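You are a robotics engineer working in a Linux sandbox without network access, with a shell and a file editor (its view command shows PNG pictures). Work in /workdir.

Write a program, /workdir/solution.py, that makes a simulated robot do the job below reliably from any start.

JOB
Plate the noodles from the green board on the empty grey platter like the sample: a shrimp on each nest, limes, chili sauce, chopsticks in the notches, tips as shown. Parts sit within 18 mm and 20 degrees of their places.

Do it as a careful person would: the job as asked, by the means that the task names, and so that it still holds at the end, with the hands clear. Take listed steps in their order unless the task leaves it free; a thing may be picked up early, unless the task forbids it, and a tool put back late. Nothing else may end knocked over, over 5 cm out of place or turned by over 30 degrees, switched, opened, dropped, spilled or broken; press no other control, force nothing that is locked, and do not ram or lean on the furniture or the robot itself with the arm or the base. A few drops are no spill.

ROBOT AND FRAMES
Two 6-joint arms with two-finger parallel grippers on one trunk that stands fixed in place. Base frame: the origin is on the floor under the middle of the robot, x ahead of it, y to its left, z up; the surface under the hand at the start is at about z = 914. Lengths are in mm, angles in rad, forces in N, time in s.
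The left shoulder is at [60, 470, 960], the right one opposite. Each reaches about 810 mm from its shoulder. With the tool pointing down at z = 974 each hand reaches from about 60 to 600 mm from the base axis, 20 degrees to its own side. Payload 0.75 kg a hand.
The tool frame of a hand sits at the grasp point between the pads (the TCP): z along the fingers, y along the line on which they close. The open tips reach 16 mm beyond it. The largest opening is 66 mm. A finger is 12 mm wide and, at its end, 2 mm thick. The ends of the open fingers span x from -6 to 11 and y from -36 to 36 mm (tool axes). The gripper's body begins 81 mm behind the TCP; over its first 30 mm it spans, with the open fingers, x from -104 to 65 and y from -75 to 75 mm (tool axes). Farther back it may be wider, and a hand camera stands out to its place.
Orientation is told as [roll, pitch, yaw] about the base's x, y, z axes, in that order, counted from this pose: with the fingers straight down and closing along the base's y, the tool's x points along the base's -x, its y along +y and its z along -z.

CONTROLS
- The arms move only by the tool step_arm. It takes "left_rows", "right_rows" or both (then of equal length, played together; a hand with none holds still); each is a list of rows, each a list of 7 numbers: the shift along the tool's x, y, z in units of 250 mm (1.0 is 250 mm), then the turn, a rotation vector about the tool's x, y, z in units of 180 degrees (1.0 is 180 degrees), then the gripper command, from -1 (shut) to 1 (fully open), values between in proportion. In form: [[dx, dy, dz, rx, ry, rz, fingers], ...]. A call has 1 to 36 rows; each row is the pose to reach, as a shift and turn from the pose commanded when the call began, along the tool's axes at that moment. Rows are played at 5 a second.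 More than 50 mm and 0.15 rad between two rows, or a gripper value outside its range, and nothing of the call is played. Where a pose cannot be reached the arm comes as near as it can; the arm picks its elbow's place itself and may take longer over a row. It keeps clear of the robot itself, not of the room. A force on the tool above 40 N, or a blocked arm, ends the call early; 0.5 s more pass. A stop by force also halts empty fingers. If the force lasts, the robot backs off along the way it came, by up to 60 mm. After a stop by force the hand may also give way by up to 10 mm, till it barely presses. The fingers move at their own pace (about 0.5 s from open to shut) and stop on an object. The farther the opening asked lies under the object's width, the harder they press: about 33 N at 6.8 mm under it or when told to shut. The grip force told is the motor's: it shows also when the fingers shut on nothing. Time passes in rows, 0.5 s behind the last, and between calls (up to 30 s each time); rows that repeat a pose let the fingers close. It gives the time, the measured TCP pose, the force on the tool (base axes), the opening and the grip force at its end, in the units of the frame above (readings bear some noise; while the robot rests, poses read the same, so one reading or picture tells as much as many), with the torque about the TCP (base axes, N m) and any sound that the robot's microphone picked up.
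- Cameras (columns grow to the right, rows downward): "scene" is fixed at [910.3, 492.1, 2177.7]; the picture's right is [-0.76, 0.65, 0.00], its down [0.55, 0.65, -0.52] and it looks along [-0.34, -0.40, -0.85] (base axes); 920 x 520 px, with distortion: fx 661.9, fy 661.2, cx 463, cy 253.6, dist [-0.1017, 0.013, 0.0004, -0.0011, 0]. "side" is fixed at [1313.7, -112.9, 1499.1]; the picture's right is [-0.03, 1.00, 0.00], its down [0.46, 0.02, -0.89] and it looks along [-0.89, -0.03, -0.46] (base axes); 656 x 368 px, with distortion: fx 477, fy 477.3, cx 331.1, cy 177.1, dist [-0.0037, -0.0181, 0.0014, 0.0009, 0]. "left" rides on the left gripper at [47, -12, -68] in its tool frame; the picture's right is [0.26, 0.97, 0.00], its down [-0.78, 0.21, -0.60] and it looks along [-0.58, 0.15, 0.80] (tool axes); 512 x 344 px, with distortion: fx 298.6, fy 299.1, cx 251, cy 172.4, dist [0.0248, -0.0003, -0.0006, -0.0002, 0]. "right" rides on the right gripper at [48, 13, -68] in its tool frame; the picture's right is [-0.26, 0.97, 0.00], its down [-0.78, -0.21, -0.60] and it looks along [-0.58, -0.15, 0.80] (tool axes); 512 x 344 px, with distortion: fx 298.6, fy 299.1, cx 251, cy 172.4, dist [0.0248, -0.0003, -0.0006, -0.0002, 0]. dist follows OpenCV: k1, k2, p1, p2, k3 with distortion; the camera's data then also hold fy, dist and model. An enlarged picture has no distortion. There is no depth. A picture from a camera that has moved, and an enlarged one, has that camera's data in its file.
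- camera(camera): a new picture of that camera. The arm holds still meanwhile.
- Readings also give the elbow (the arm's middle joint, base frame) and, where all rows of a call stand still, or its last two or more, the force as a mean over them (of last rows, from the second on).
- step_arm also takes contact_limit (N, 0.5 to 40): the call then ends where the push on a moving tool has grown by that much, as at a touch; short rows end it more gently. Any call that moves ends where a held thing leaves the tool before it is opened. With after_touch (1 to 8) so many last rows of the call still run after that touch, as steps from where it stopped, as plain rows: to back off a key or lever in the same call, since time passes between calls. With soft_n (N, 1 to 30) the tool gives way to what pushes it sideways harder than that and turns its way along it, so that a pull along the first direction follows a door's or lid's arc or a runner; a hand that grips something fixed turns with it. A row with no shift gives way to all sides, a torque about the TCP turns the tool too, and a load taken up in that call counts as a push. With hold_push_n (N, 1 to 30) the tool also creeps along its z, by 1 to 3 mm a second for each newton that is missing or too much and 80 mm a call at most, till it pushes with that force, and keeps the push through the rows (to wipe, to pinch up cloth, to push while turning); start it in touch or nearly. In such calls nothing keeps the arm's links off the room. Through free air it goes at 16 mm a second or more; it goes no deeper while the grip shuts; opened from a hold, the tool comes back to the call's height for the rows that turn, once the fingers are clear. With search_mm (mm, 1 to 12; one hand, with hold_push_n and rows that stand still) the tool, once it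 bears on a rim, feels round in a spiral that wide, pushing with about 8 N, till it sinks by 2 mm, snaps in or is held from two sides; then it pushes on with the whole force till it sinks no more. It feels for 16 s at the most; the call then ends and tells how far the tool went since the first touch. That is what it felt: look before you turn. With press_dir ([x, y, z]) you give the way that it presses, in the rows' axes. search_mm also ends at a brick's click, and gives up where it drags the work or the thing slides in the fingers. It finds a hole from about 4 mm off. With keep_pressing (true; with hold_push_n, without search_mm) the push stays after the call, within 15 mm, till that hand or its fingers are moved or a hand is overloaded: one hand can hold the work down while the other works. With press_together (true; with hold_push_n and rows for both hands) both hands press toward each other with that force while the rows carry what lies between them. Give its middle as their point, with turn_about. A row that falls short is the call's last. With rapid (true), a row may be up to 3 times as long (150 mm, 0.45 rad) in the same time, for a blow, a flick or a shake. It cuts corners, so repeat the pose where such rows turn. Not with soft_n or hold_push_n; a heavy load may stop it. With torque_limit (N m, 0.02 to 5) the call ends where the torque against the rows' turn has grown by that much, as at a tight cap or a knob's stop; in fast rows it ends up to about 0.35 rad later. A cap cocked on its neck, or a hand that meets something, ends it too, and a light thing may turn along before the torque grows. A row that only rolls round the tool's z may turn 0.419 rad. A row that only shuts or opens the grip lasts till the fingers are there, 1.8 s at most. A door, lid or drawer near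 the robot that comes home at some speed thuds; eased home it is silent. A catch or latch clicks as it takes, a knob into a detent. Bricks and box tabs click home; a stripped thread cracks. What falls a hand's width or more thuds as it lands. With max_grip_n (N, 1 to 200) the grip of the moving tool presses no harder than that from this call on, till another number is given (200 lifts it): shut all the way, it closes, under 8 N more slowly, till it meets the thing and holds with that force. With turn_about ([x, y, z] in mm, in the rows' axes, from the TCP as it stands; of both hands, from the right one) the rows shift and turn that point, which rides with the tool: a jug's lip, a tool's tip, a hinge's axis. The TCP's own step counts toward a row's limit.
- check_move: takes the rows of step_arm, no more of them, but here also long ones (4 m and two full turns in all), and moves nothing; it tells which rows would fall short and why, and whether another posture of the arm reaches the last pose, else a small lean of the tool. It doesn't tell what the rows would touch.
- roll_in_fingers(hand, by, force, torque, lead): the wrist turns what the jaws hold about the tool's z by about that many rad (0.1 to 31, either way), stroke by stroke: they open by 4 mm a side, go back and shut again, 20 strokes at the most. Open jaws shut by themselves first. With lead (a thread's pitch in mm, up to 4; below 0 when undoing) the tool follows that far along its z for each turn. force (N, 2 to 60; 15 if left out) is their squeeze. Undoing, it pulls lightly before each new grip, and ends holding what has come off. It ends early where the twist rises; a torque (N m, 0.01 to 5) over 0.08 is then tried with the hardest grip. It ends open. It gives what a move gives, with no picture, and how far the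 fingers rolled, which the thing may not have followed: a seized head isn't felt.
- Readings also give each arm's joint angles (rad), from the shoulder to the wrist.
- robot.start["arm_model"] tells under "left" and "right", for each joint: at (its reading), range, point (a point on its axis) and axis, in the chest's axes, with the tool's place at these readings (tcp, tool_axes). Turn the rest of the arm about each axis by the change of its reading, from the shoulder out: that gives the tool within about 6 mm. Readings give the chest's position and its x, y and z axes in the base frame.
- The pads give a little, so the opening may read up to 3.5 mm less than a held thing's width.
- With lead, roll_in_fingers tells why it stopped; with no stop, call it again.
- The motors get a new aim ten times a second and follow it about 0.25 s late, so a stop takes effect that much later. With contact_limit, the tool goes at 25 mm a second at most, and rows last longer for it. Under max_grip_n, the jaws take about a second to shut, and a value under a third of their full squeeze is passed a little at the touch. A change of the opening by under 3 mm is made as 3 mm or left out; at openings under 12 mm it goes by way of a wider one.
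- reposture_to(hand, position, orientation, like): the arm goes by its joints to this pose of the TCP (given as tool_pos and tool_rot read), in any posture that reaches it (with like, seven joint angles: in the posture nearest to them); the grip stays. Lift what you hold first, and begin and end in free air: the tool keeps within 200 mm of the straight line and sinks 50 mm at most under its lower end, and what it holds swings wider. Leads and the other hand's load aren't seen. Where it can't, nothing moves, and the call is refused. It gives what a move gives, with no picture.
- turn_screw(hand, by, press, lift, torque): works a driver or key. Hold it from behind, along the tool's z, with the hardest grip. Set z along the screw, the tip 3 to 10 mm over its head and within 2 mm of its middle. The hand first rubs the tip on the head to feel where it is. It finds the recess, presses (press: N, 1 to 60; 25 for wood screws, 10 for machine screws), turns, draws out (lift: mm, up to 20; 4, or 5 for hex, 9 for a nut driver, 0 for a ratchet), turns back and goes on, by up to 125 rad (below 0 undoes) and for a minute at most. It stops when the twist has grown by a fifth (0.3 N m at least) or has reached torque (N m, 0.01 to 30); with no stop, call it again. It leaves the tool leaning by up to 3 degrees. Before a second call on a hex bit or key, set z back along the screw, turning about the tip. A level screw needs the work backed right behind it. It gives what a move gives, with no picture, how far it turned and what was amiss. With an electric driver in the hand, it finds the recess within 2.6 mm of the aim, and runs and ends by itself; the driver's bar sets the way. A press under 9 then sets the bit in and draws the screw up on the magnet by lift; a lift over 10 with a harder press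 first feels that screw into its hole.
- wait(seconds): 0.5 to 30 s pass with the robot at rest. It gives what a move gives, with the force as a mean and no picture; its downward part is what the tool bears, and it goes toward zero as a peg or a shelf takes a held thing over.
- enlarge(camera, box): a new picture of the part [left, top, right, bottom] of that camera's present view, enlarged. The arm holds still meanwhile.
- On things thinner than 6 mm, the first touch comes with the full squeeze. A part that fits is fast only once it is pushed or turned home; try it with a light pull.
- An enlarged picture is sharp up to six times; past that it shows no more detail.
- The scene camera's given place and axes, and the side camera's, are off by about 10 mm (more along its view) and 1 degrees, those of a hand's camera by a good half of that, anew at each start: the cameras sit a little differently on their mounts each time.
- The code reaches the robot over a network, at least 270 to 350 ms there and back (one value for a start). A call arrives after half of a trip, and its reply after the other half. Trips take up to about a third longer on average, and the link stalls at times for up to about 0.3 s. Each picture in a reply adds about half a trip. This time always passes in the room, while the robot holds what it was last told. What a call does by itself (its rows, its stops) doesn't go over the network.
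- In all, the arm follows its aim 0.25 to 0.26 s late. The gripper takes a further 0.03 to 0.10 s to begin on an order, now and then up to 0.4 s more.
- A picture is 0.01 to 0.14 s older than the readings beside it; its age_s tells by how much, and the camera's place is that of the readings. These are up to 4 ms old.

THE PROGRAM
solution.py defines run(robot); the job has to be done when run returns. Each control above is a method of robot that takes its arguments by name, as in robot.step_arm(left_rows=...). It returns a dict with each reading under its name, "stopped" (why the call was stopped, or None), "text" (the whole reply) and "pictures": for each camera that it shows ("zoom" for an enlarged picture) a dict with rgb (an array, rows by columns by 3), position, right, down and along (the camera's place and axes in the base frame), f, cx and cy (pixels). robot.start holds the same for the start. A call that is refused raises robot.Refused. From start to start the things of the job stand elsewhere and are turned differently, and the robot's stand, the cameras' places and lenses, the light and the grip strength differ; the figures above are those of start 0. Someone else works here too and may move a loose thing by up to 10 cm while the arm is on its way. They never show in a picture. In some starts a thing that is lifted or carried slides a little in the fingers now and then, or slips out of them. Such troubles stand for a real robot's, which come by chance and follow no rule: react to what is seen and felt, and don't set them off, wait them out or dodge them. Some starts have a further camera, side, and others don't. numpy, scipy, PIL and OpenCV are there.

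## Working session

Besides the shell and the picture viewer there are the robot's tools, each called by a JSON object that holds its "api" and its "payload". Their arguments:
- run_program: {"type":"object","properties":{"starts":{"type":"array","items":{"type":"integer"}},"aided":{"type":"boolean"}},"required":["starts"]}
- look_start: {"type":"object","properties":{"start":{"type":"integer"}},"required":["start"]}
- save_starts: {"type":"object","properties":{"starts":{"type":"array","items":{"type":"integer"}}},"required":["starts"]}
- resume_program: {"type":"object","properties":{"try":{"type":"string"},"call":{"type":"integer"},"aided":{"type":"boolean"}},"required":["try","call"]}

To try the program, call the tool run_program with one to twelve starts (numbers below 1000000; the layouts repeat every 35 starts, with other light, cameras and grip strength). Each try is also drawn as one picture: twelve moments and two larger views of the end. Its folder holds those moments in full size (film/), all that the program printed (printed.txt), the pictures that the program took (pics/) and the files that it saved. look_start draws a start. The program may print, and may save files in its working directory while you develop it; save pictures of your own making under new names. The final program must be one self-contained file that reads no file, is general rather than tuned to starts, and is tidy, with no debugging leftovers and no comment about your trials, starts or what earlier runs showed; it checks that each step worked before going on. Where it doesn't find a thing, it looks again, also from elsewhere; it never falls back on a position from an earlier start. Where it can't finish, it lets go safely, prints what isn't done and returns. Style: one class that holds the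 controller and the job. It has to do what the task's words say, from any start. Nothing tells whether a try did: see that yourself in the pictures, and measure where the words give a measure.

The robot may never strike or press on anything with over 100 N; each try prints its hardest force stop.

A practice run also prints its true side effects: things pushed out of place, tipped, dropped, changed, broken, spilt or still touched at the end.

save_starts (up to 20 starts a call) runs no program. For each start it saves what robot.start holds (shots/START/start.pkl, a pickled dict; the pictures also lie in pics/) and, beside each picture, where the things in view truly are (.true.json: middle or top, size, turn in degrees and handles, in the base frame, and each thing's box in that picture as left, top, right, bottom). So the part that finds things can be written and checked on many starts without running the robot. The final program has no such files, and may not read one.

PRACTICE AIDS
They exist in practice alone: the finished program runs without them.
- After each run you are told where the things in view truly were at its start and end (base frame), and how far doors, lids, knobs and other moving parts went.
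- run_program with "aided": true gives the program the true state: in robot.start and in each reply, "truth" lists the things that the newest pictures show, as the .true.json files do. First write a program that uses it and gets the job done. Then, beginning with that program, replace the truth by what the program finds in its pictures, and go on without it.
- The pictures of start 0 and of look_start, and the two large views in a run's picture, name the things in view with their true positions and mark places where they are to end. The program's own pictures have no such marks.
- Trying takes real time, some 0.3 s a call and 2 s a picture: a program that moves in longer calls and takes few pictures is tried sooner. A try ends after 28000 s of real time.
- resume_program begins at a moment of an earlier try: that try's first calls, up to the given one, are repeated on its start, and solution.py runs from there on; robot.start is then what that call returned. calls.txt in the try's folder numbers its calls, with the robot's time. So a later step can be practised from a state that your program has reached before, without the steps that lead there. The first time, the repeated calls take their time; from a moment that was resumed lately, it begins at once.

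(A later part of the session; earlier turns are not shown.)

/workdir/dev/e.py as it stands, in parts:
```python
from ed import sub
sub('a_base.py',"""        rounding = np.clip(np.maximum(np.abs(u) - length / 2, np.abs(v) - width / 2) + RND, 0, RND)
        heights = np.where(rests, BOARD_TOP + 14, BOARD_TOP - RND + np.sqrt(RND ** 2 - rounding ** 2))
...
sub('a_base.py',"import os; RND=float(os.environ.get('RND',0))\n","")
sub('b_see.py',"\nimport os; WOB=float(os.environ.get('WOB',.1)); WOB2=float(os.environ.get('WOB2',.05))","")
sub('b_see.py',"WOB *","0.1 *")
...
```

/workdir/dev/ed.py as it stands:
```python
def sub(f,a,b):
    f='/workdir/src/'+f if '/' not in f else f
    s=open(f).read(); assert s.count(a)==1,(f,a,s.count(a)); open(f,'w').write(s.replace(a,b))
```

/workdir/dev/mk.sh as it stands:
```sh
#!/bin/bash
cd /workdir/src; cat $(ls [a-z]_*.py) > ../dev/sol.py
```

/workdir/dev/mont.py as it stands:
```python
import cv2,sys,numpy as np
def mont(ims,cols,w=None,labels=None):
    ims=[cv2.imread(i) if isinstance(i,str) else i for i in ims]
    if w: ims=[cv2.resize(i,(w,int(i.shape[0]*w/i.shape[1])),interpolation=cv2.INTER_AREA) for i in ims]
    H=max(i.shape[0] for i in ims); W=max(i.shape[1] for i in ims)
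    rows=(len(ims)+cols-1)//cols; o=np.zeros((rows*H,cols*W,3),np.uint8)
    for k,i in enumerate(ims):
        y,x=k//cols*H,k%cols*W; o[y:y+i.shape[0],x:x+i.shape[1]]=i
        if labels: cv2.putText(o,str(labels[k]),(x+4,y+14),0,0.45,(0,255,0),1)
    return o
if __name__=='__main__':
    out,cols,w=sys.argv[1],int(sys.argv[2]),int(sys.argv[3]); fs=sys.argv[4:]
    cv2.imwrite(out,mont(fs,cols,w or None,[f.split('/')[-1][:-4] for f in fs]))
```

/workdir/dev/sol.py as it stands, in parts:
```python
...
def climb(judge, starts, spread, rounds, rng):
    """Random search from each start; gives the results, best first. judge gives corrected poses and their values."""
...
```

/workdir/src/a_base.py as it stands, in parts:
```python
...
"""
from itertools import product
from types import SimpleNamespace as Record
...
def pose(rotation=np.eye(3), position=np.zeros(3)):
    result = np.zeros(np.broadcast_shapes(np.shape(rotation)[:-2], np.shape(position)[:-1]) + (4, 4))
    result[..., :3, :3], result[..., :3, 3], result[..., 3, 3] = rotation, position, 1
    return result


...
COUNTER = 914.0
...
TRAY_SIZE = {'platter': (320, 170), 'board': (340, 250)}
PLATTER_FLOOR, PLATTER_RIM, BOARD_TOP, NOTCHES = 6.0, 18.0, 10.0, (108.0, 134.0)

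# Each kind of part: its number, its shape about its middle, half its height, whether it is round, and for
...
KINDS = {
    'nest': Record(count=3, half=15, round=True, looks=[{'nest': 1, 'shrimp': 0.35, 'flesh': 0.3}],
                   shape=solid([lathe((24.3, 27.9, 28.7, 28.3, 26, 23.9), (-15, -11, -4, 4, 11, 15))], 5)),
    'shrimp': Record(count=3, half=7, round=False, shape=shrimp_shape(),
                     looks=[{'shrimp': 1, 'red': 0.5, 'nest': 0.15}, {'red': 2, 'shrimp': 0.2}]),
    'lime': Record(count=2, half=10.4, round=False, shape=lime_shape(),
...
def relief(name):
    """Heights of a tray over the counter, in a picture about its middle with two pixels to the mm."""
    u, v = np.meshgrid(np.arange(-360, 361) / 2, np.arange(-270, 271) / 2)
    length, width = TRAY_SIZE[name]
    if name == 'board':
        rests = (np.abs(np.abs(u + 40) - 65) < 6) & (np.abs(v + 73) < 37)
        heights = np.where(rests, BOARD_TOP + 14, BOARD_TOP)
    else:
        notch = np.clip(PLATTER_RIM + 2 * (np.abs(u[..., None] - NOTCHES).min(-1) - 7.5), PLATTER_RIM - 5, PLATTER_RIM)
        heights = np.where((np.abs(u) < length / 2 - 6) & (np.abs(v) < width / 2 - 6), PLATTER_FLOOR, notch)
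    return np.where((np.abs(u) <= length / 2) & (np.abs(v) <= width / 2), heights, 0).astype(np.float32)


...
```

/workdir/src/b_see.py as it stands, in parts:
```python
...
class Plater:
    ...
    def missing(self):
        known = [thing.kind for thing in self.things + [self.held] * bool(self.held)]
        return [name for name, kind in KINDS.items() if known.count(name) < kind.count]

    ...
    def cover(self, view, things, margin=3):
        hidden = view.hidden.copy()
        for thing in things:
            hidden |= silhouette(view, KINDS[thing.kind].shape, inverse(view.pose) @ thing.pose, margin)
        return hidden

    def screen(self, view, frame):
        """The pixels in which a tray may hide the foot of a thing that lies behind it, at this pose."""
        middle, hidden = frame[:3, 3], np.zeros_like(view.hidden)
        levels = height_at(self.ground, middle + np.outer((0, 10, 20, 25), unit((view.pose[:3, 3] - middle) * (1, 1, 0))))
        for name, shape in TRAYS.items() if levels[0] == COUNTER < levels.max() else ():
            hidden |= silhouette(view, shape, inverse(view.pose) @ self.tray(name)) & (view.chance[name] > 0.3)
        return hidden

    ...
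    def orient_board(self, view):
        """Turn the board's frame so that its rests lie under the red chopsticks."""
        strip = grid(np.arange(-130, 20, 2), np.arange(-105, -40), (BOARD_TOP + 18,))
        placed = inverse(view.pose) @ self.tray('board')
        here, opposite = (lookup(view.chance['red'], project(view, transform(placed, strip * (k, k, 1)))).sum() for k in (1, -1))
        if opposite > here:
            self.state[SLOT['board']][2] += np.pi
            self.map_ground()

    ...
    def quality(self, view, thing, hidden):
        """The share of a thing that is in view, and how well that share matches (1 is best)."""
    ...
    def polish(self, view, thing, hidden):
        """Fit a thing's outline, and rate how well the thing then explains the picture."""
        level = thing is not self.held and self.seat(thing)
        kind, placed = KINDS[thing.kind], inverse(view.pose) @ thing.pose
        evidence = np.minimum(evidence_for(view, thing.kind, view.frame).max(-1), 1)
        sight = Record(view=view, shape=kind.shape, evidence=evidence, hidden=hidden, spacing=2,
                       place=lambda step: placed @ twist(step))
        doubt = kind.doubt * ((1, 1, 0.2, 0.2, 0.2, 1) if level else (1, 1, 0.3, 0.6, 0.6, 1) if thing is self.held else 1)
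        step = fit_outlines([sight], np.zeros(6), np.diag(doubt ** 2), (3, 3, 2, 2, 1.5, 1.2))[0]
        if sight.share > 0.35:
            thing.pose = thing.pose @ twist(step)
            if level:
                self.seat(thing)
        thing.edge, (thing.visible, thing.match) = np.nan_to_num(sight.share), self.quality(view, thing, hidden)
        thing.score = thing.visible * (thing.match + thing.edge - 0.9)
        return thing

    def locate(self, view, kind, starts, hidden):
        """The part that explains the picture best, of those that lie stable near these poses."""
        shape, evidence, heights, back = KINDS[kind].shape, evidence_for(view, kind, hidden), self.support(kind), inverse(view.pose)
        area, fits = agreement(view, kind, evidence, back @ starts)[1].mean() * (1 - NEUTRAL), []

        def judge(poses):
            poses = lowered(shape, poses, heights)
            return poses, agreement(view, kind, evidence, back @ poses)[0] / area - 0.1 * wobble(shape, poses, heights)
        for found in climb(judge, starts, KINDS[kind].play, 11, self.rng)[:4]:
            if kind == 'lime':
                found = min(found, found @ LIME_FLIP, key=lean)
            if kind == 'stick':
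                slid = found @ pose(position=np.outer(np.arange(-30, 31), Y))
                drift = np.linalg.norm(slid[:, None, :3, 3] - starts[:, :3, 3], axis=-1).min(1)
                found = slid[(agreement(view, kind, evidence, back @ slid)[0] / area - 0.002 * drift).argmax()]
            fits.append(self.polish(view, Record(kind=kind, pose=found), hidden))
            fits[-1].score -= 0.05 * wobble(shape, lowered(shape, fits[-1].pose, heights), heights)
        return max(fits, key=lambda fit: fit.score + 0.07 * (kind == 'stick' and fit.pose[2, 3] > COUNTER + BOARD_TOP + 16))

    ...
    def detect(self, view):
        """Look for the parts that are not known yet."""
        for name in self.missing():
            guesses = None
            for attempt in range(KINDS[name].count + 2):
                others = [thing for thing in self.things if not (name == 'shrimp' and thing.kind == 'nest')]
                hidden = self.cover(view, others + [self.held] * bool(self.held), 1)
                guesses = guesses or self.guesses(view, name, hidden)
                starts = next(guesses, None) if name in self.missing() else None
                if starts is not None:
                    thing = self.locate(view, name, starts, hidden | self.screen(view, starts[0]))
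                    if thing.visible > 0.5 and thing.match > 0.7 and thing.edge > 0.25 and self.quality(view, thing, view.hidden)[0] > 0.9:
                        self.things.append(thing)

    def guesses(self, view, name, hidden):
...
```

View /tmp/m.png

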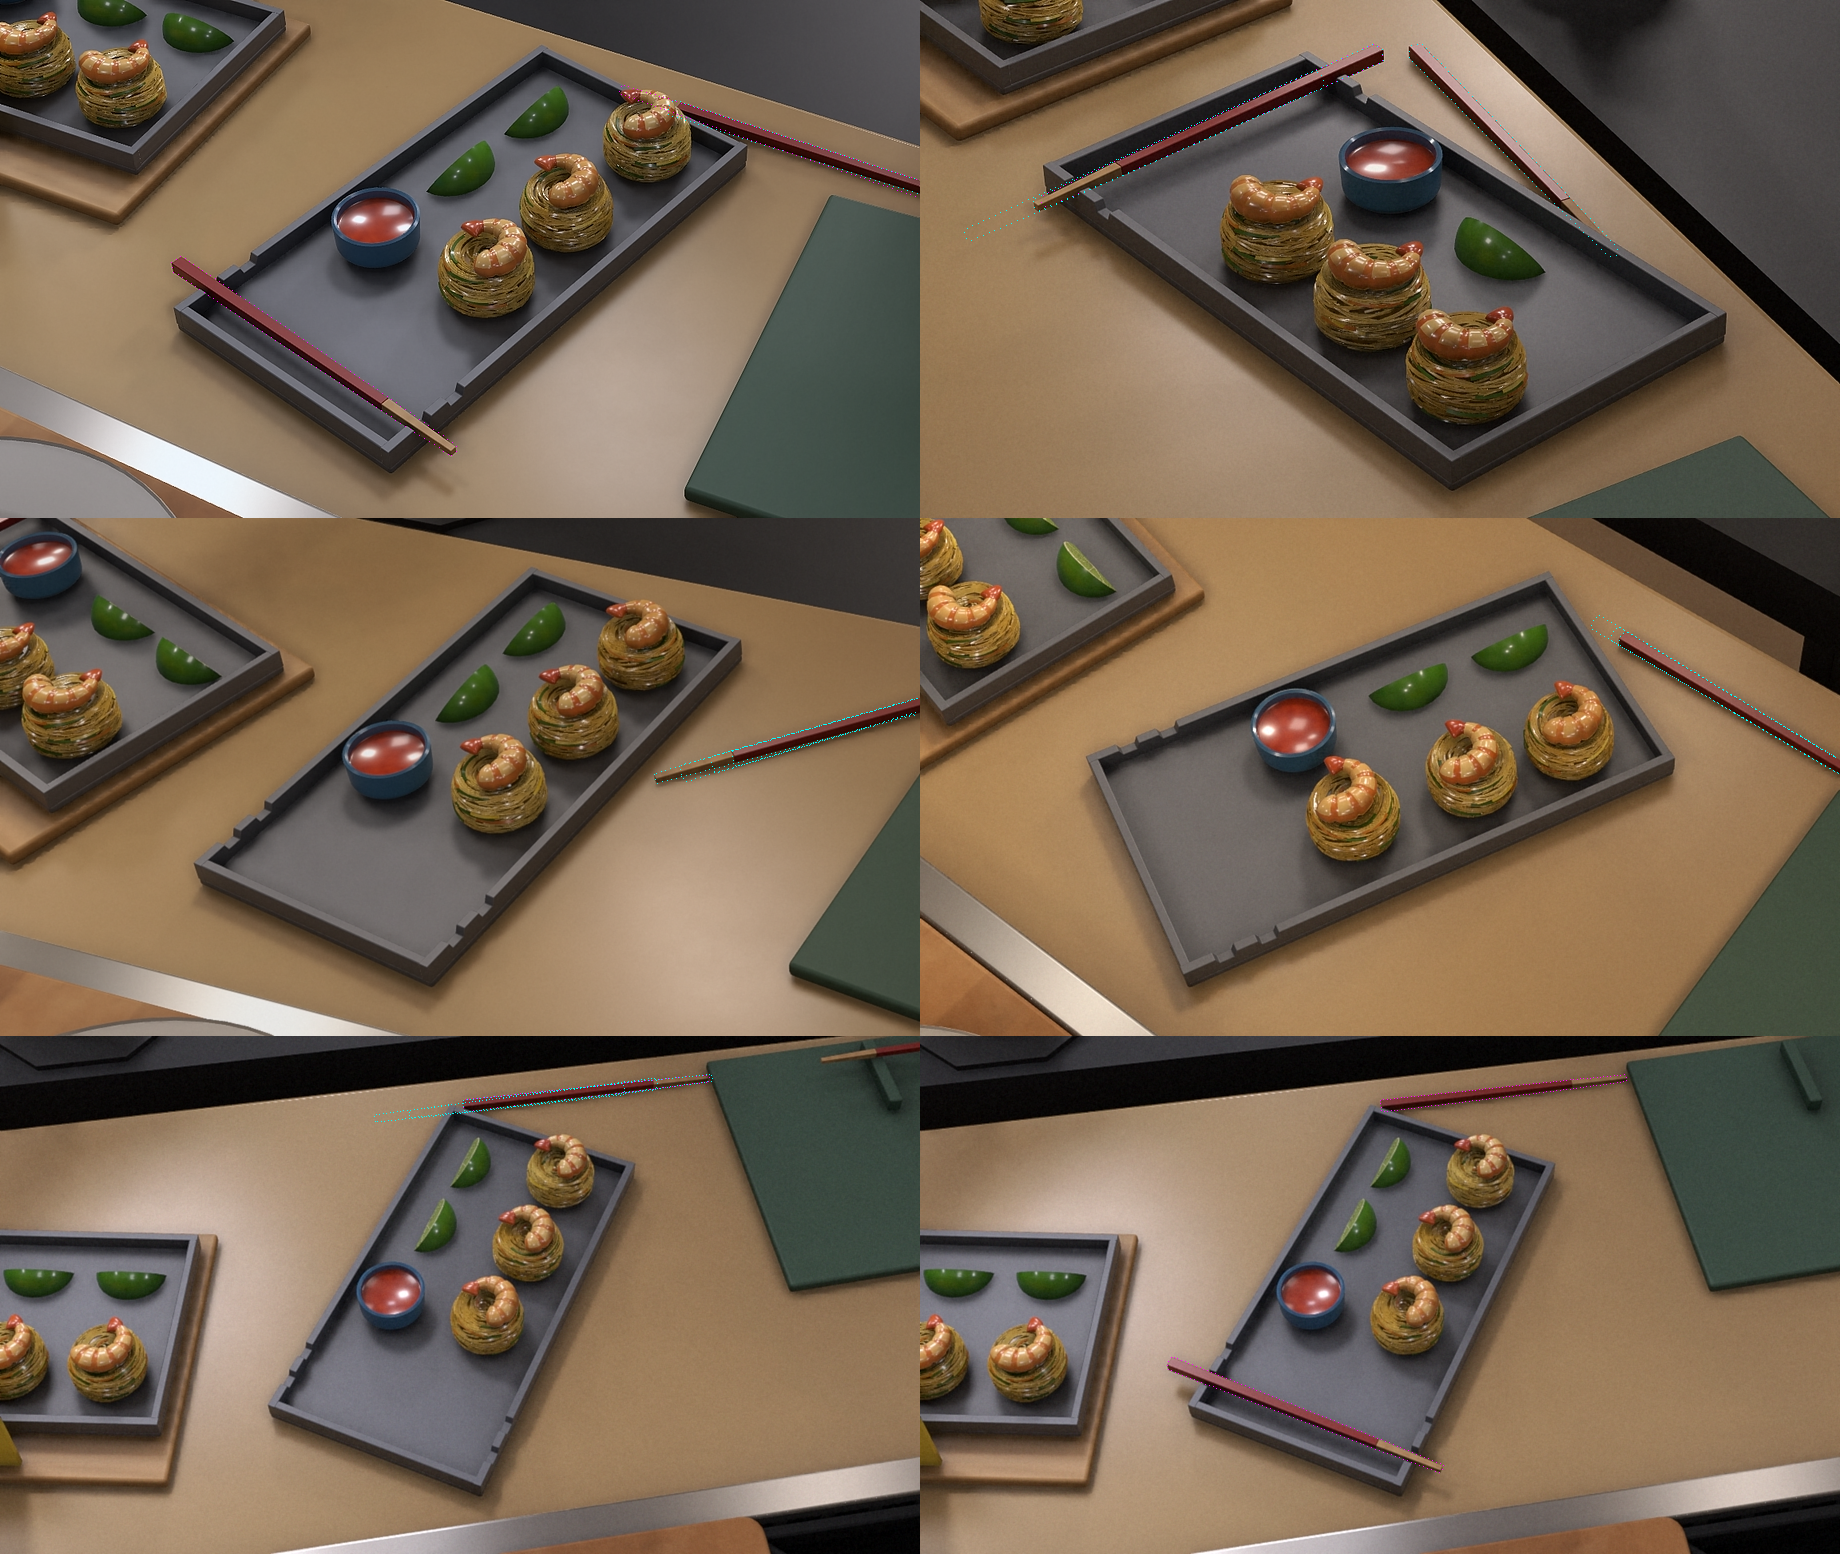

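```bash
cd /workdir/runs; for s in 213 214; do grep -n -E "MOVE stick|stick .*err|PLACES" 023_start$s/dbg.txt | awk -F: '{ $1=""; print}' | cut -c1-170 | sed -n '/MOVE stick/,$p' | head -42; echo; done
```

```text
 [442 1060s] MOVE stick left relay cost 6.6 [351.9 345.4 942. ] lean 0 -> [ 300.  -120.   918.1] err [ 1. -6. -0.] yaw -1 tilt 0/0
         upd stick [351.3 346.8 942. ] by 1.5/0 m0.82 e0.95 err [ 0.3 -4.6 -0. ] yaw -1 tilt 0/0
         upd stick [ 300.  -120.9  918.1] by 0.1/0 m0.81 e0.13 err [-0.9  5.1  0.1] yaw 0 tilt 0/0
         upd stick [ 300.4 -125.9  918.1] by 5.1/1 m0.62 e0.23 err [-0.6  0.3  0.1] yaw 1 tilt 0/0
 [465 1109s] PLACES xxxxxxx-x-- missing [] real 1053s
 [465 1109s] MOVE stick right final cost 0.3 [ 300.4 -126.   918.1] lean 0 -> [ 436.3 -196.6  932. ] err [-0.6  0.2  0.1] yaw 1 tilt 0/0
         upd stick [ 300.6 -120.5  918.1] by 5.4/0 m0.75 e0.04 err [0.  5.7 0.1] yaw 1 tilt 0/0
         upd stick [ 436.5 -195.4  934.3] by 2.6/0 m0.68 e0.64 err [7.2 1.  3.3] yaw -1 tilt 0/0
         upd stick [ 431.7 -192.4  935.9] by 5.9/1 m0.84 e0.50 err [2.4 4.1 4.9] yaw 0 tilt 0/0
 [482 1149s] PLACES xxxxxxx-x-- missing [] real 1092s
 [482 1149s] MOVE stick right final cost 0.3 [ 431.7 -192.4  935.9] lean 0 -> [ 436.1 -196.7  932. ] err [2.4 4.1 4.9] yaw 0 tilt 0/0
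         upd stick [ 429.  -198.7  931.9] by 7.9/1 m0.73 e0.55 err [-0.3 -2.2  0.9] yaw -0 tilt 0/0
         upd stick [ 436.3 -196.   932.3] by 1.3/0 m0.69 e0.66 err [ 0.2 -0.7  1.3] yaw -0 tilt 0/0
 [500 1186s] PLACES xxxxxxx-x-x missing [] real 1130s
 [500 1186s] MOVE stick left relay cost 6.5 [387.5 349.2 942. ] lean 0 -> [ 300.  -120.   918.1] err [ 0.7 -3.1 -0. ] yaw -0 tilt 0/0
         upd stick [387.1 350.5 941.9] by 1.3/0 m0.85 e0.96 err [ 0.3 -1.8 -0.1] yaw -1 tilt 0/0
         upd stick [ 301.8 -118.3  918.1] by 1.9/1 m0.83 e0.08 err [-1.2  5.   0.1] yaw -1 tilt 0/0
 [521 1233s] PLACES xxxxxxx-x-x missing [] real 1170s
 [521 1233s] MOVE stick right final cost 0.2 [ 301.8 -118.4  918.1] lean 0 -> [ 430.5 -171.4  932. ] err [-1.2  4.9  0.1] yaw -1 tilt 0/0
         upd stick [ 300.8 -118.5  918.1] by 0.9/1 m0.67 e0.38 err [-2.2  4.9  0.1] yaw -0 tilt 0/0
         upd stick [ 430.4 -170.6  932.2] by 0.7/1 m0.81 e0.57 err [ 6.  -0.2  1.2] yaw 1 tilt 0/0
         upd stick [ 428.8 -164.2  936. ] by 7.6/1 m0.79 e0.43 err [4.4 6.3 5. ] yaw -0 tilt 0/0
 [538 1272s] PLACES xxxxxxx-x-x missing [] real 1201s
 [538 1272s] MOVE stick right final cost 0.2 [ 428.8 -164.2  936. ] lean 0 -> [ 430.5 -171.4  932. ] err [4.5 6.3 5. ] yaw -0 tilt 0/0
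         upd stick [ 423.8 -172.9  931.9] by 10.8/0 m0.72 e0.58 err [-0.6 -2.4  0.9] yaw 0 tilt 0/0
         upd stick [ 423.1 -171.9  931.9] by 1.3/1 m0.65 e0.65 err [-1.3 -1.4  0.9] yaw -0 tilt 0/0
         upd stick [ 431.  -169.9  933.3] by 1.7/0 m0.76 e0.63 err [-1.4 -0.5  2.3] yaw -1 tilt 0/0
 [557 1310s] PLACES xxxxxxx-xxx missing [] real 1232s
 [572 1342s] PLACES xxxxxxx-xxx missing [] real 1256s
 [590 1386s] PLACES xxxxxxx-xxx missing [] real 1290s
 [606 1420s] PLACES xxxxxxx-xxx missing [] real 1319s
 [632 1474s] PLACES xxxxxxxxxxx missing [] real 1370s

 [377 924s] MOVE stick left relay cost 4.1 [384.4 248.2 941.9] lean 0 -> [375.  -30.  918.1] err [-0.2  1.2 -0.1] yaw 0 tilt 0/0
         upd stick [384.8 249.7 941.9] by 1.5/0 m0.90 e0.99 err [-0.3  2.6 -0.1] yaw 0 tilt 0/0
         upd stick [375.  -30.6 918.1] by 0.2/0 m0.82 e0.15 err [-0.9  2.2  0.1] yaw 0 tilt 0/0
 [395 965s] PLACES xxxxxxxxx-- missing [] real 949s
 [395 965s] MOVE stick right final cost 0.6 [374.9 -30.7 918.1] lean 0 -> [ 593.2 -251.6  932. ] err [-1.   2.1  0.1] yaw 0 tilt 0/0
         upd stick [373.8 -31.8 918.1] by 1.6/0 m0.64 e0.31 err [-2.1  1.2  0.1] yaw 0 tilt 0/0
         upd stick [ 593.  -255.4  931.9] by 4.4/0 m0.74 e0.57 err [-1.  -5.7  0.9] yaw 1 tilt 0/0
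         upd stick [ 596.5 -249.5  934.3] by 7.3/2 m0.76 e0.49 err [2.5 0.1 3.3] yaw 1 tilt 2/0
 [413 1008s] PLACES xxxxxxxxx-- missing [] real 995s
 [413 1008s] MOVE stick right final cost 2.0 [ 596.6 -249.5  934.3] lean 2 -> [ 593.1 -251.7  932. ] err [2.5 0.1 3.3] yaw 1 tilt 2/0
         upd stick [ 595.2 -244.3  932. ] by 5.8/2 m0.64 e0.56 err [1.  5.3 1. ] yaw -0 tilt 0/0
         upd stick [ 595.3 -244.3  932. ] by 0.1/0 m0.55 e0.60 err [1.  5.3 1. ] yaw -0 tilt 0/0
         upd stick [ 593.2 -250.8  932. ] by 0.2/0 m0.57 e0.63 err [1.1 4.8 1. ] yaw 0 tilt 0/0
         upd stick [ 593.4 -254.8  931.9] by 4.0/0 m0.77 e0.53 err [1.3 0.8 0.9] yaw 0 tilt 0/0
 [435 1047s] PLACES xxxxxxxxx-x missing [] real 1038s
 [435 1047s] MOVE stick left relay cost 4.1 [419.8 243.5 941.9] lean 0 -> [300.   30.  918.1] err [-0.9  1.5 -0.1] yaw 1 tilt 0/0
         upd stick [420.1 242.7 941.9] by 0.9/0 m0.92 e0.95 err [-0.8  0.7 -0.1] yaw 0 tilt 0/0
         upd stick [299.4  29.4 918.1] by 0.9/1 m0.96 e0.49 err [-0.9  1.4  0.1] yaw 1 tilt 0/0
 [454 1093s] PLACES xxxxxxxxx-x missing [] real 1082s
 [454 1093s] MOVE stick right final cost 0.4 [299.5  29.2 918.1] lean 0 -> [ 567.9 -246.9  932. ] err [-0.7  1.   0.1] yaw 1 tilt 0/0
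         upd stick [299.9  31.5 918.1] by 2.4/1 m0.76 e0.35 err [-0.4  3.4  0.1] yaw 0 tilt 0/0
         upd stick [ 567.9 -247.   932. ] by 0.4/1 m0.56 e0.62 err [1.  3.8 1. ] yaw -0 tilt 0/0
 [473 1133s] PLACES xxxxxxxxxxx missing [] real 1121s
```

```bash
cd /workdir/dev; export OMP_NUM_THREADS=1; python - <<'E'
from ed import sub
sub('b_see.py',"return max(fits, key=lambda fit: fit.score + 0.07 * (kind == 'stick' and fit.pose[2, 3] > COUNTER + BOARD_TOP + 16))","return max(fits, key=lambda fit: fit.score)")
sub('b_see.py',"        thing.score = thing.visible * (thing.match + thing.edge - 0.9)\n","""        seated = thing.kind == 'stick' and np.abs(thing.pose[2, 3] - STICK_SEATS).min() < 1
        thing.score = thing.visible * (thing.match + thing.edge - 0.9) + 0.08 * seated
""")
sub('a_base.py',"PLATTER_FLOOR, PLATTER_RIM, BOARD_TOP, NOTCHES = 6.0, 18.0, 10.0, (108.0, 134.0)\n","""PLATTER_FLOOR, PLATTER_RIM, NOTCH_FLOOR, NOTCHES = 6.0, 18.0, 13.0, (108.0, 134.0)
BOARD_TOP, REST_TOP = 10.0, 24.0
STICK_SEATS = COUNTER + 4 + np.array([NOTCH_FLOOR, REST_TOP])
""")
sub('a_base.py',"heights = np.where(rests, BOARD_TOP + 14, BOARD_TOP)","heights = np.where(rests, REST_TOP, BOARD_TOP)")
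sub('a_base.py',"PLATTER_RIM - 5, PLATTER_RIM)","NOTCH_FLOOR, PLATTER_RIM)")
sub('b_see.py',"(BOARD_TOP + 18,))","(REST_TOP + 4,))")
sub('b_see.py','''        for name in self.missing():
            guesses = None
            for attempt in range(KINDS[name].count + 2):
                others = [thing for thing in self.things if not (name == 'shrimp' and thing.kind == 'nest')]
                hidden = self.cover(view, others + [self.held] * bool(self.held), 1)
                guesses = guesses or self.guesses(view, name, hidden)
                starts = next(guesses, None) if name in self.missing() else None
                if starts is not None:
                    thing = self.locate(view, name, starts, hidden | self.screen(view, starts[0]))
                    if thing.visible > 0.5 and thing.match > 0.7 and thing.edge > 0.25 and self.quality(view, thing, view.hidden)[0] > 0.9:
                        self.things.append(thing)
''','''        for name in self.missing():
            hidden = self.cover(view, [thing for thing in self.things if (name, thing.kind) != ('shrimp', 'nest')], 1)
            for starts in islice(self.guesses(view, name, hidden), KINDS[name].count + 2):
                thing = self.locate(view, name, starts, hidden | self.screen(view, starts[0]))
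                if thing.visible > 0.5 and thing.match > 0.65 and thing.edge > 0.25:
                    hidden = hidden | self.cover(view, [thing], 1)
                    if self.quality(view, thing, view.hidden)[0] > 0.95:
                        self.things.append(thing)
                if name not in self.missing():
                    break
''')
sub('a_base.py',"from itertools import product","from itertools import islice, product")
E
./mk.sh; time python bm.py all stick 023;  time python bm.py all lime 023
```

```text
210 390 s 0 [ 5.6  3.4  5.  -0.   0. ] m0.86 e0.96
210 409 s 0 [ 305.6 -187.6   18.   -12.     0. ] m0.85 e0.96
211 421 s 0 [ 7.4  0.6  5.7 -2.2  2.4] m0.89 e0.47
213 444 l 0 [ 0.6 -6.5 -0.  -0.7  0. ] m0.82 e0.94
213 481 s 0 [3.5 7.1 5.  0.1 0. ] m0.90 e0.92
213 502 l 0 [ 0.5 -3.7  0.  -0.7  0. ] m0.82 e0.96
213 523 r 0 [-1.5  4.7  0.  -0.1  0. ] m0.60 e0.41
213 537 s 0 [1.4 3.2 2.5 2.5 1.5] m0.89 e0.92
213 556 s 0 [3.6 7.8 5.  0.3 0. ] m0.90 e0.93
214 394 s 0 [99. 99. 99. 99. 99.] m0.00 e0.00
214 397 r 0 [-3.2  1.7  0.   0.7  0. ] m0.67 e0.27
214 412 s 0 [ 5.3  2.7  5.  -0.2  0. ] m0.87 e0.95
214 434 s 0 [5.6 3.1 5.  0.  0. ] m0.87 e0.96
215 432 s 0 [ 5.9  0.5  5.  -0.6  0. ] m0.89 e0.90
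216 617 s 0 [1.5 3.5 5.  0.  0. ] m0.91 e0.86
219 327 s 0 [ 3.6 -5.3  1.3 -0.4  0.8] m0.95 e1.00
219 327 s 0 [ 2.5 -4.4  0.   0.2  0. ] m0.94 e1.00
219 344 s 0 [ 3.6 -7.8  0.  -0.3  0. ] m0.96 e1.00
219 344 s 0 [ 3.7 -7.7  0.  -0.3  0. ] m0.95 e1.00
219 423 s 0 [ 3.4 -8.5 -0.  -0.3  0. ] m0.87 e0.47
219 426 r 0 [-1.4  3.1 10.   0.3  0. ] m0.87 e0.30
219 440 s 0 [  5.5 -10.1   5.   -0.7   0. ] m0.89 e0.95
219 460 s 0 [ 3.1 -9.2  0.  -0.3  0. ] m0.88 e0.49
221 334 s 0 [1.8 2.3 2.3 0.  1.3] m0.85 e0.96
221 354 s 0 [4.4 5.4 5.  0.2 0. ] m0.89 e0.95
221 374 s 0 [ 3.6  4.   2.6 -0.2  1.2] m0.93 e0.96
223 429 s 0 [99. 99. 99. 99. 99.] m0.00 e0.00
223 471 r 0 [ 1.4 -4.8  0.  -0.7  0. ] m0.85 e0.16
236 458 s 0 [ 5.4 -1.9  5.   0.1  0. ] m0.93 e0.85
236 476 s 0 [ 5.2 -2.4  5.   0.1  0. ] m0.93 e0.89
236 502 s 0 [ 7.3 -1.2  7.2  1.1  1.2] m0.89 e0.84
236 502 s 0 [ 4.9 -1.6  5.  -0.   0. ] m0.94 e0.86
s 59 bad 26 median [1.2 1.2 0.  0.4 0. ] p90 [5.7 8.  5.  1.1 1.2] 2.92s
lr 36 bad 6 median [0.7 1.4 0.  0.3 0. ] p90 [2.2 3.4 0.  0.7 0. ] 0.11s
210 307 s 0 [11.9  5.4  5.   1.4 41.3] m0.83 e0.83
211 310 l 17 [-1.9  0.7  1.5  3.   9.8] m0.87 e0.85
213 389 s 22 [2.5 4.9 3.5 1.  1.2] m0.89 e0.98
214 309 s 120 [11.2  5.3  5.1  4.1 34. ] m0.80 e0.91
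214 313 r 120 [99. 99. 99. 99. 99.] m0.00 e0.00
214 326 l 120 [-1.5  0.9 -0.1 -8.5 -3.6] m0.60 e0.65
214 335 s 120 [13.   6.4  5.2 -0.1 43.1] m0.90 e0.84
215 40 s 14 [-4.5  0.1 -2.4 -5.8 -1.3] m0.83 e0.95
215 311 s 0 [14.5  0.2  5.4 -1.2 32.5] m0.92 e0.83
215 348 s 0 [ 8.9 -3.1  5.1  1.9 31.3] m0.92 e0.89
215 371 s 0 [ 14.6   1.3   4.2 -14.3  33.3] m0.85 e0.92
216 289 s 0 [266.9  32.8  10.4  83.8   0. ] m0.90 e0.98
216 313 s 0 [263.8  33.9  10.4  82.9   0. ] m0.91 e0.98
216 336 s 0 [265.8  35.9  10.4  85.9   0. ] m0.91 e0.98
216 359 s 0 [263.8  34.9  10.4  85.9   0. ] m0.90 e0.98
216 380 s 0 [264.9  35.8  10.4  80.8   0. ] m0.91 e0.98
216 404 s 0 [260.9  34.9  10.4  84.9   0. ] m0.90 e0.98
216 470 s 0 [263.9  32.8  10.4  83.8   0. ] m0.90 e0.98
216 536 s 0 [264.9  34.8  10.4  84.8   0. ] m0.90 e0.98
219 277 s 0 [ 7.3 -4.5  6.7  8.  33. ] m0.85 e0.93
219 327 s 0 [ 1.4 -5.3  0.4  0.3  0. ] m0.97 e1.00
219 344 s 0 [ 3.4 -8.2  0.4  0.5  0. ] m0.96 e1.00
219 365 s 0 [ 13.1 -13.2   6.2  -0.1  44.9] m0.89 e0.92
219 386 s 0 [ 1.8 -8.9  0.4 -0.   0. ] m0.87 e0.93
236 316 l 0 [99. 99. 99. 99. 99.] m0.00 e0.00
s 92 bad 21 median [0.7 0.8 0.4 1.5 0. ] p90 [14.3  8.9  6.1  7.8  4.3] 1.22s
lr 76 bad 4 median [0.6 0.4 0.4 0.4 0. ] p90 [1.1 1.4 1.3 2.5 1. ] 0.20s
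real	1m49.087s
user	3m20.161s
sys	0m5.634s

real	2m54.701s
user	4m35.922s
sys	0m4.373s
```

```bash
cd /workdir/dev; export OMP_NUM_THREADS=1; python sh.py lime 210:307 214:309 215:311 216:289 219:277 215:348
```

```text
210:307 [ 352.3 -180.9  930.4] lean 0 v1.00 m0.89 e0.95 s0.93 True err [-0.2 -0.8  0.4] yaw 4 tilt 0/0
210:307 [338.3 -13.2 928.9] lean 28 v0.98 m0.84 e0.94 s0.83 True err [9.  4.9 4.9] yaw -3 tilt 28/0
   old [ 351.3 -181.4  930.4] v-0.00 m-2.19 e0.00 s0.00 err [-1.3 -1.3  0.4] yaw 0 tilt 0/0
   old [329.7 -18.5 924.4] v-0.00 m-1.44 e0.09 s0.00 err [ 0.4 -0.5  0.4] yaw 0 tilt 0/0
214:309 [ 343.4 -243.7  930.4] lean 0 v1.00 m0.88 e0.95 s0.93 True err [-0.8 -1.8  0.4] yaw 5 tilt 0/0
214:309 [503.9  17.  934.4] lean 0 v0.79 m0.75 e0.88 s0.56 True err [11.   7.3 15.4] yaw -172 tilt 0/120
   old [ 343.2 -243.8  930.4] v0.00 m1.67 e0.00 s0.00 err [-1.  -2.   0.4] yaw 0 tilt 0/0
   old [507.2  14.7 931.2] v0.00 m-0.66 e0.00 s-0.00 err [14.3  5.  12.2] yaw -178 tilt 62/120
215:311 [372.3 -30.9 928.8] lean 32 v1.00 m0.91 e0.81 s0.80 True err [13.4  0.1  4.8] yaw 1 tilt 32/0
215:311 [580.9  63.6 931.4] lean 18 v1.00 m0.79 e0.97 s0.86 True err [-0.3  0.9 -0.6] yaw 0 tilt 18/18
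   old [581.2  63.6 931.6] v1.00 m0.79 e0.94 s0.83 err [ 0.   0.9 -0.4] yaw 1 tilt 18/18
   old [359.4 -31.6 924.4] v0.00 m-0.66 e0.41 s-0.00 err [ 0.5 -0.6  0.4] yaw 0 tilt 0/0
216:289 [594.2  93.5 934.4] lean 0 v1.00 m0.90 e0.98 s0.99 True err [-0.1 -0.2  0.4] yaw -0 tilt 0/0
216:289 [326.7  60.5 924.4] lean 0 v1.00 m0.65 e0.89 s0.64 True err [-0.6 -0.4  0.4] yaw 0 tilt 0/0
   old [594.1  93.4 934.4] v-0.00 m-1.94 e0.00 s0.00 err [-0.2 -0.2  0.4] yaw -0 tilt 0/0
   old [327.2  59.4 924.4] v-0.00 m-2.38 e0.00 s0.00 err [-0.  -1.5  0.4] yaw 0 tilt 0/0
219:277 [590.4 115.3 931.9] lean 15 v1.00 m0.83 e0.94 s0.85 True err [-0.8 -0.5  0.9] yaw -2 tilt 15/20
219:277 [410.4  -4.  930.9] lean 34 v0.99 m0.86 e0.89 s0.77 True err [ 7.6 -4.6  6.9] yaw 8 tilt 34/0
   old [590.5 116.8 931.1] v0.00 m-0.67 e0.00 s-0.00 err [-0.7  0.9  0.1] yaw 4 tilt 20/20
   old [402.6  -1.3 924.4] v0.00 m1.67 e0.00 s0.00 err [-0.1 -1.9  0.4] yaw 0 tilt 0/0
215:348 [ 393.2 -234.8  930.4] lean 0 v1.00 m0.91 e0.93 s0.94 True err [-0.3 -1.7  0.4] yaw 1 tilt 0/0
215:348 [618.2  91.8 924.4] lean 0 v1.00 m0.81 e0.91 s0.82 True err [0.2 0.1 0.4] yaw 0 tilt 0/0
   old [ 392.3 -234.9  930.4] v-0.00 m-3.35 e0.00 s0.00 err [-1.2 -1.8  0.4] yaw 0 tilt 0/0
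   old [618.   91.9 924.4] v1.00 m0.81 e0.91 s0.82 err [0.1 0.2 0.4] yaw 1 tilt 0/0
```

View /tmp/m.png

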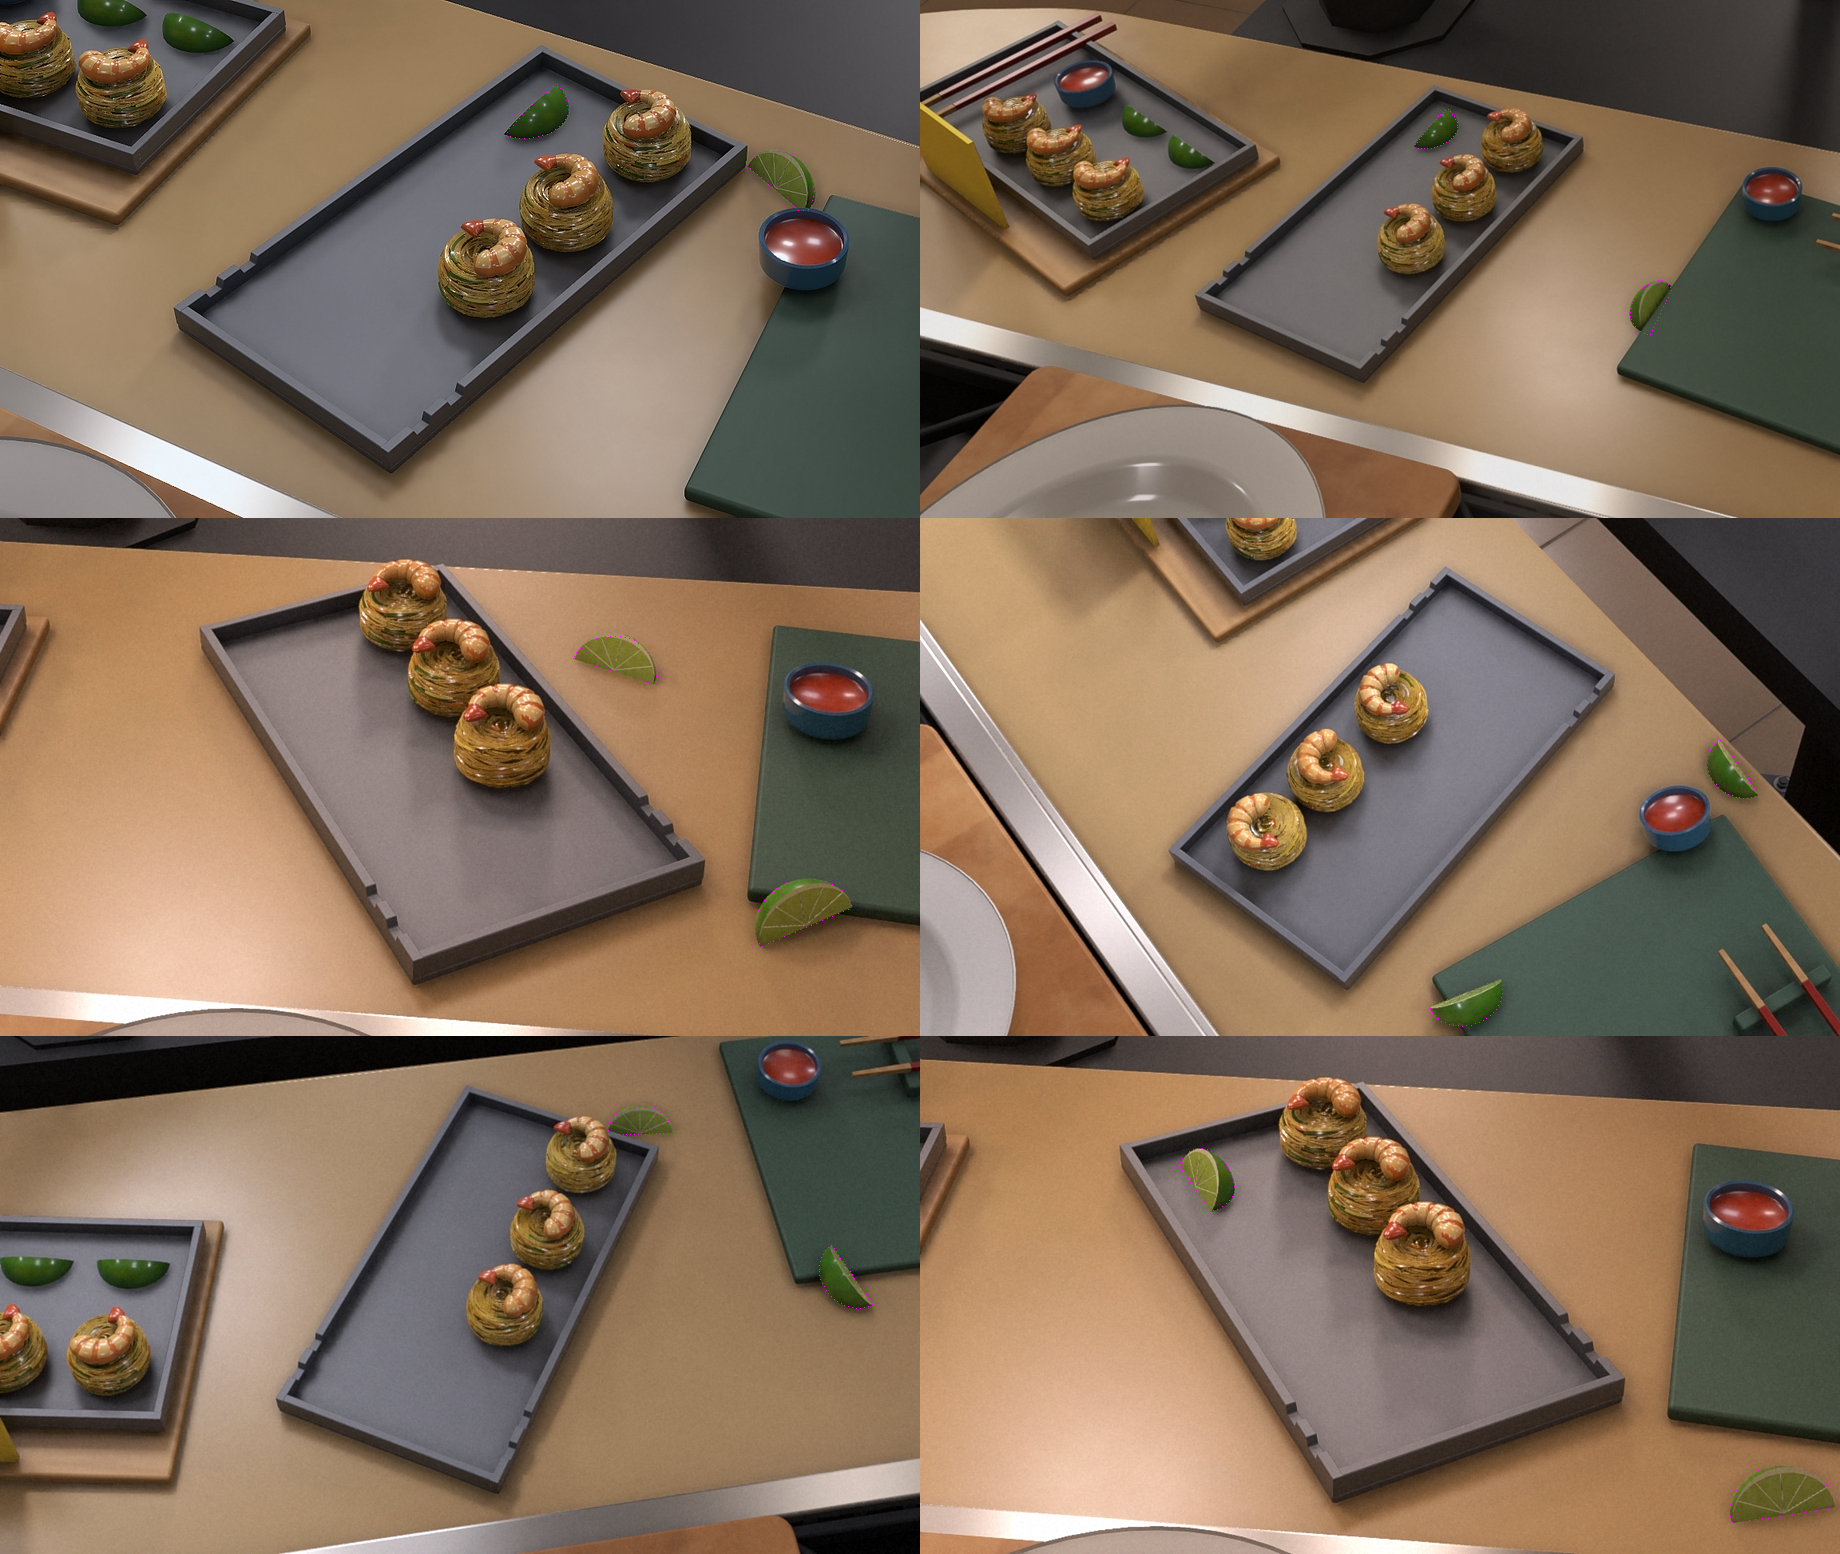

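```bash
cd /workdir/dev; export OMP_NUM_THREADS=1; python - <<'E'
from ed import sub
sub('b_see.py',"        for found in climb(judge, starts, KINDS[kind].play, 11, self.rng)[:4]:\n","""        untilted = climb(judge, starts, KINDS[kind].play * (1, 1, 1, 0, 0, 1), 9, self.rng)
        for found in (*untilted[:2], *climb(judge, starts, KINDS[kind].play, 11, self.rng)[:3]):
""")
sub('b_see.py',"fits[-1].score -= 0.05 * wobble","fits[-1].score -= 0.1 * wobble")
sub('b_see.py',"thing.match > 0.65 and thing.edge > 0.25:","thing.match > 0.6 and thing.edge > 0.25 and thing.match + thing.edge > 1.05:")
E
./mk.sh;  time python bm.py all lime 023
```

```text
213 40 s 32 [ 1.5  3.   2.   3.4 -0.4] m0.82 e0.94
213 41 s 120 [10.8 10.4  5.2  0.2 37.5] m0.90 e0.94
214 309 s 120 [ 9.3  4.   4.2  4.8 27.7] m0.80 e0.91
214 326 l 120 [-0.3 -3.5  0.5  0.1 -0. ] m0.52 e0.43
214 335 s 120 [10.   3.4  4.2  1.7 30.8] m0.89 e0.92
215 371 s 0 [  4.5   2.2   0.4 -12.    0. ] m0.71 e0.63
219 39 s 20 [ -4.6  -2.3   3.4 -16.  -20. ] m0.86 e0.87
219 327 s 0 [ 1.4 -5.4  0.4 -0.1  0. ] m0.97 e1.00
219 344 s 0 [ 3.4 -8.2  0.4  0.5  0. ] m0.96 e1.00
219 365 s 0 [ 2.9 -8.5  0.4  0.9  0. ] m0.80 e0.92
219 386 s 0 [ 1.8 -8.9  0.4 -0.1  0. ] m0.87 e0.93
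236 316 l 0 [99. 99. 99. 99. 99.] m0.00 e0.00
s 92 bad 10 median [0.6 0.7 0.4 0.9 0. ] p90 [1.5 2.3 1.  3.4 0.7] 1.90s
lr 76 bad 2 median [0.6 0.4 0.4 0.4 0. ] p90 [1.1 1.4 1.3 2.1 1. ] 0.30s
real	3m36.759s
user	5m51.363s
sys	0m4.704s
```

```bash
cd /workdir/runs; for d in 023*; do echo $d $(grep -c "see " $d/dbg.txt) $(grep -c WRONG $d/dbg.txt); done; grep -h -B2 WRONG 023*/dbg.txt | grep -E "WRONG|held" | cut -c1-90 | grep -A1 held | head -40; echo; cat 023*/dbg.txt | grep -A1 "  held" | grep "see " | awk '{for(i=5;i<=NF;i++) if($i ~ /^[pb][0-9]+$/) print $i}' | sort | uniq -c | tr '\n' ' '
```

```text
023_start210 104 0
023_start211 107 1
023_start213 143 0
023_start214 128 0
023_start215 127 0
023_start216 163 0
023_start219 116 3
023_start221 92 1
023_start223 114 5
023_start236 201 4
[214 543s]   held shrimp shift(tool) [0.6 0.5 0.1] turn [-1.6  2.  -2.9] m0.88 e0.54 err [
[214 543s]   see left b2 WRONG
[187 448s]   held shrimp shift(tool) [ 0.1 -1.4  0.3] turn [-12.3  -1.6   0.8] m0.81 e0.32
[187 448s]   see left p1 b10 WRONG
--
[165 406s]   held nest shift(tool) [-1.6 -1.2  2.7] turn [-0.6 -2.2  0.2] m0.72 e0.76 err 
[165 406s]   see right p3 b8 WRONG
--
[205 500s]   held nest shift(tool) [ 0.6 -0.8 -0.6] turn [ 0.6  1.2 -0.5] m0.61 e0.41 err 
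[205 500s]   see right p1 WRONG
[408 993s]   held lime shift(tool) [-0.2  1.6  0.4] turn [-1.6 -0.6  0.2] m0.63 e0.86 err 
[408 993s]   see left p4 WRONG 

     34 b10       1 b2       1 b5       1 b7       9 b8       9 b9       2 p1      77 p10       1 p3       2 p4       5 p6      10 p7      27 p8      24 p9 
```

```bash
cd /workdir/dev; python ff.py 023 | cut -c1-260; cat ff.py
```

```text
210 ne w53.3 F4.0-5.2 dw0.0 | sh w42.4 F4.0-4.9 dw0.0 | li w20.0 F9.1-9.9 dw-0.3 | di w50.2 F10.0-10.0 dw0.0 | st w5.5 F29.0-32.4 dw0.0
211 ne w53.4 F3.0-10.1 dw0.0 | sh w42.1 F3.3-5.0 dw-0.4 | li w34.9 F9.7-10.0 dw-0.8 | di w49.9 F10.0-10.0 dw0.0 | st w5.7 F28.3-33.2 dw0.0
213 ne w53.5 F3.6-5.5 dw-0.3 | sh w42.0 F3.8-5.0 dw-0.3 | li w35.2 F9.0-9.6 dw-0.3 | di w49.5 F10.1-10.1 dw0.0 | st w5.4 F24.7-31.0 dw0.0
214 ne w53.8 F3.5-4.5 dw0.0 | sh w42.7 F2.8-4.3 dw-1.1 | li w34.5 F9.6-10.0 dw-0.3 | di w50.1 F10.2-10.2 dw0.0 | st w5.3 F26.5-33.2 dw-0.3
215 ne w53.5 F3.6-5.3 dw-0.4 | sh w42.2 F4.0-5.1 dw0.0 | li w20.0 F9.8-10.0 dw-0.3 | di w49.8 F9.8-9.8 dw0.0 | st w5.9 F27.5-32.7 dw0.0
216 ne w53.2 F3.6-5.8 dw-0.3 | sh w41.5 F3.1-5.1 dw-0.3 | li w49.5 F9.0-10.4 dw-0.9 | di w50.1 F9.4-9.4 dw0.0 | st w5.6 F28.4-28.9 dw0.0
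219 ne w53.1 F3.3-12.2 dw0.0 | sh w42.2 F3.2-4.3 dw-0.3 | li w20.0 F9.5-10.1 dw-0.4 | di w49.8 F9.5-9.5 dw0.0 | st w5.4 F23.0-29.9 dw0.0
221 ne w53.3 F3.4-5.4 dw-0.3 | sh w42.0 F3.0-4.7 dw0.0 | li w19.5 F9.3-9.4 dw-0.3 | di w49.3 F9.8-9.8 dw0.0 | st w5.3 F28.4-33.0 dw0.0
223 ne w53.6 F3.0-4.3 dw-0.4 | sh w42.2 F3.3-4.1 dw0.0 | li w20.0 F10.9-11.3 dw-0.4 | di w50.1 F10.4-10.8 dw0.0 | st w5.5 F22.8-23.1 dw0.0
236 ne w53.2 F3.8-5.4 dw0.0 | sh w42.1 F3.1-4.5 dw-0.5 | li w19.9 F9.4-11.2 dw-0.8 | di w49.7 F11.0-11.0 dw-0.6 | st w5.6 F23.0-28.6 dw0.0
import sys,re,glob,numpy as np
for d in sorted(sum([glob.glob(f'/workdir/runs/{a}*') for a in sys.argv[1:]],[])):
    T=open(d+'/dbg.txt').read(); o={}
    for b in re.split(r'\n(?=\[\d+ \d+s\] MOVE )',T)[1:]:
        h=b.split('\n')[0].split(); f=re.findall(r'fingers 0 -> ([\d.]+) ([\d.]+)',b)
        c=re.findall(r'move . 24 .* w ([\d.]+) ([\d.]+)',b)
        if len(f)>1 and 'PICK FAILED' not in b and c and 'held thing' not in b: o.setdefault(h[3],[]).append([float(f[0][0]),float(f[0][1]),float(c[-1][0])-float(f[0][0])])
    print(d.split('_start')[-1],' | '.join(f"{k[:2]} w{np.median(np.array(v)[:,0]):.1f} F{np.min(np.array(v)[:,1]):.1f}-{np.max(np.array(v)[:,1]):.1f} dw{np.min(np.array(v)[:,2]):.1f}" for k,v in o.items()))
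```

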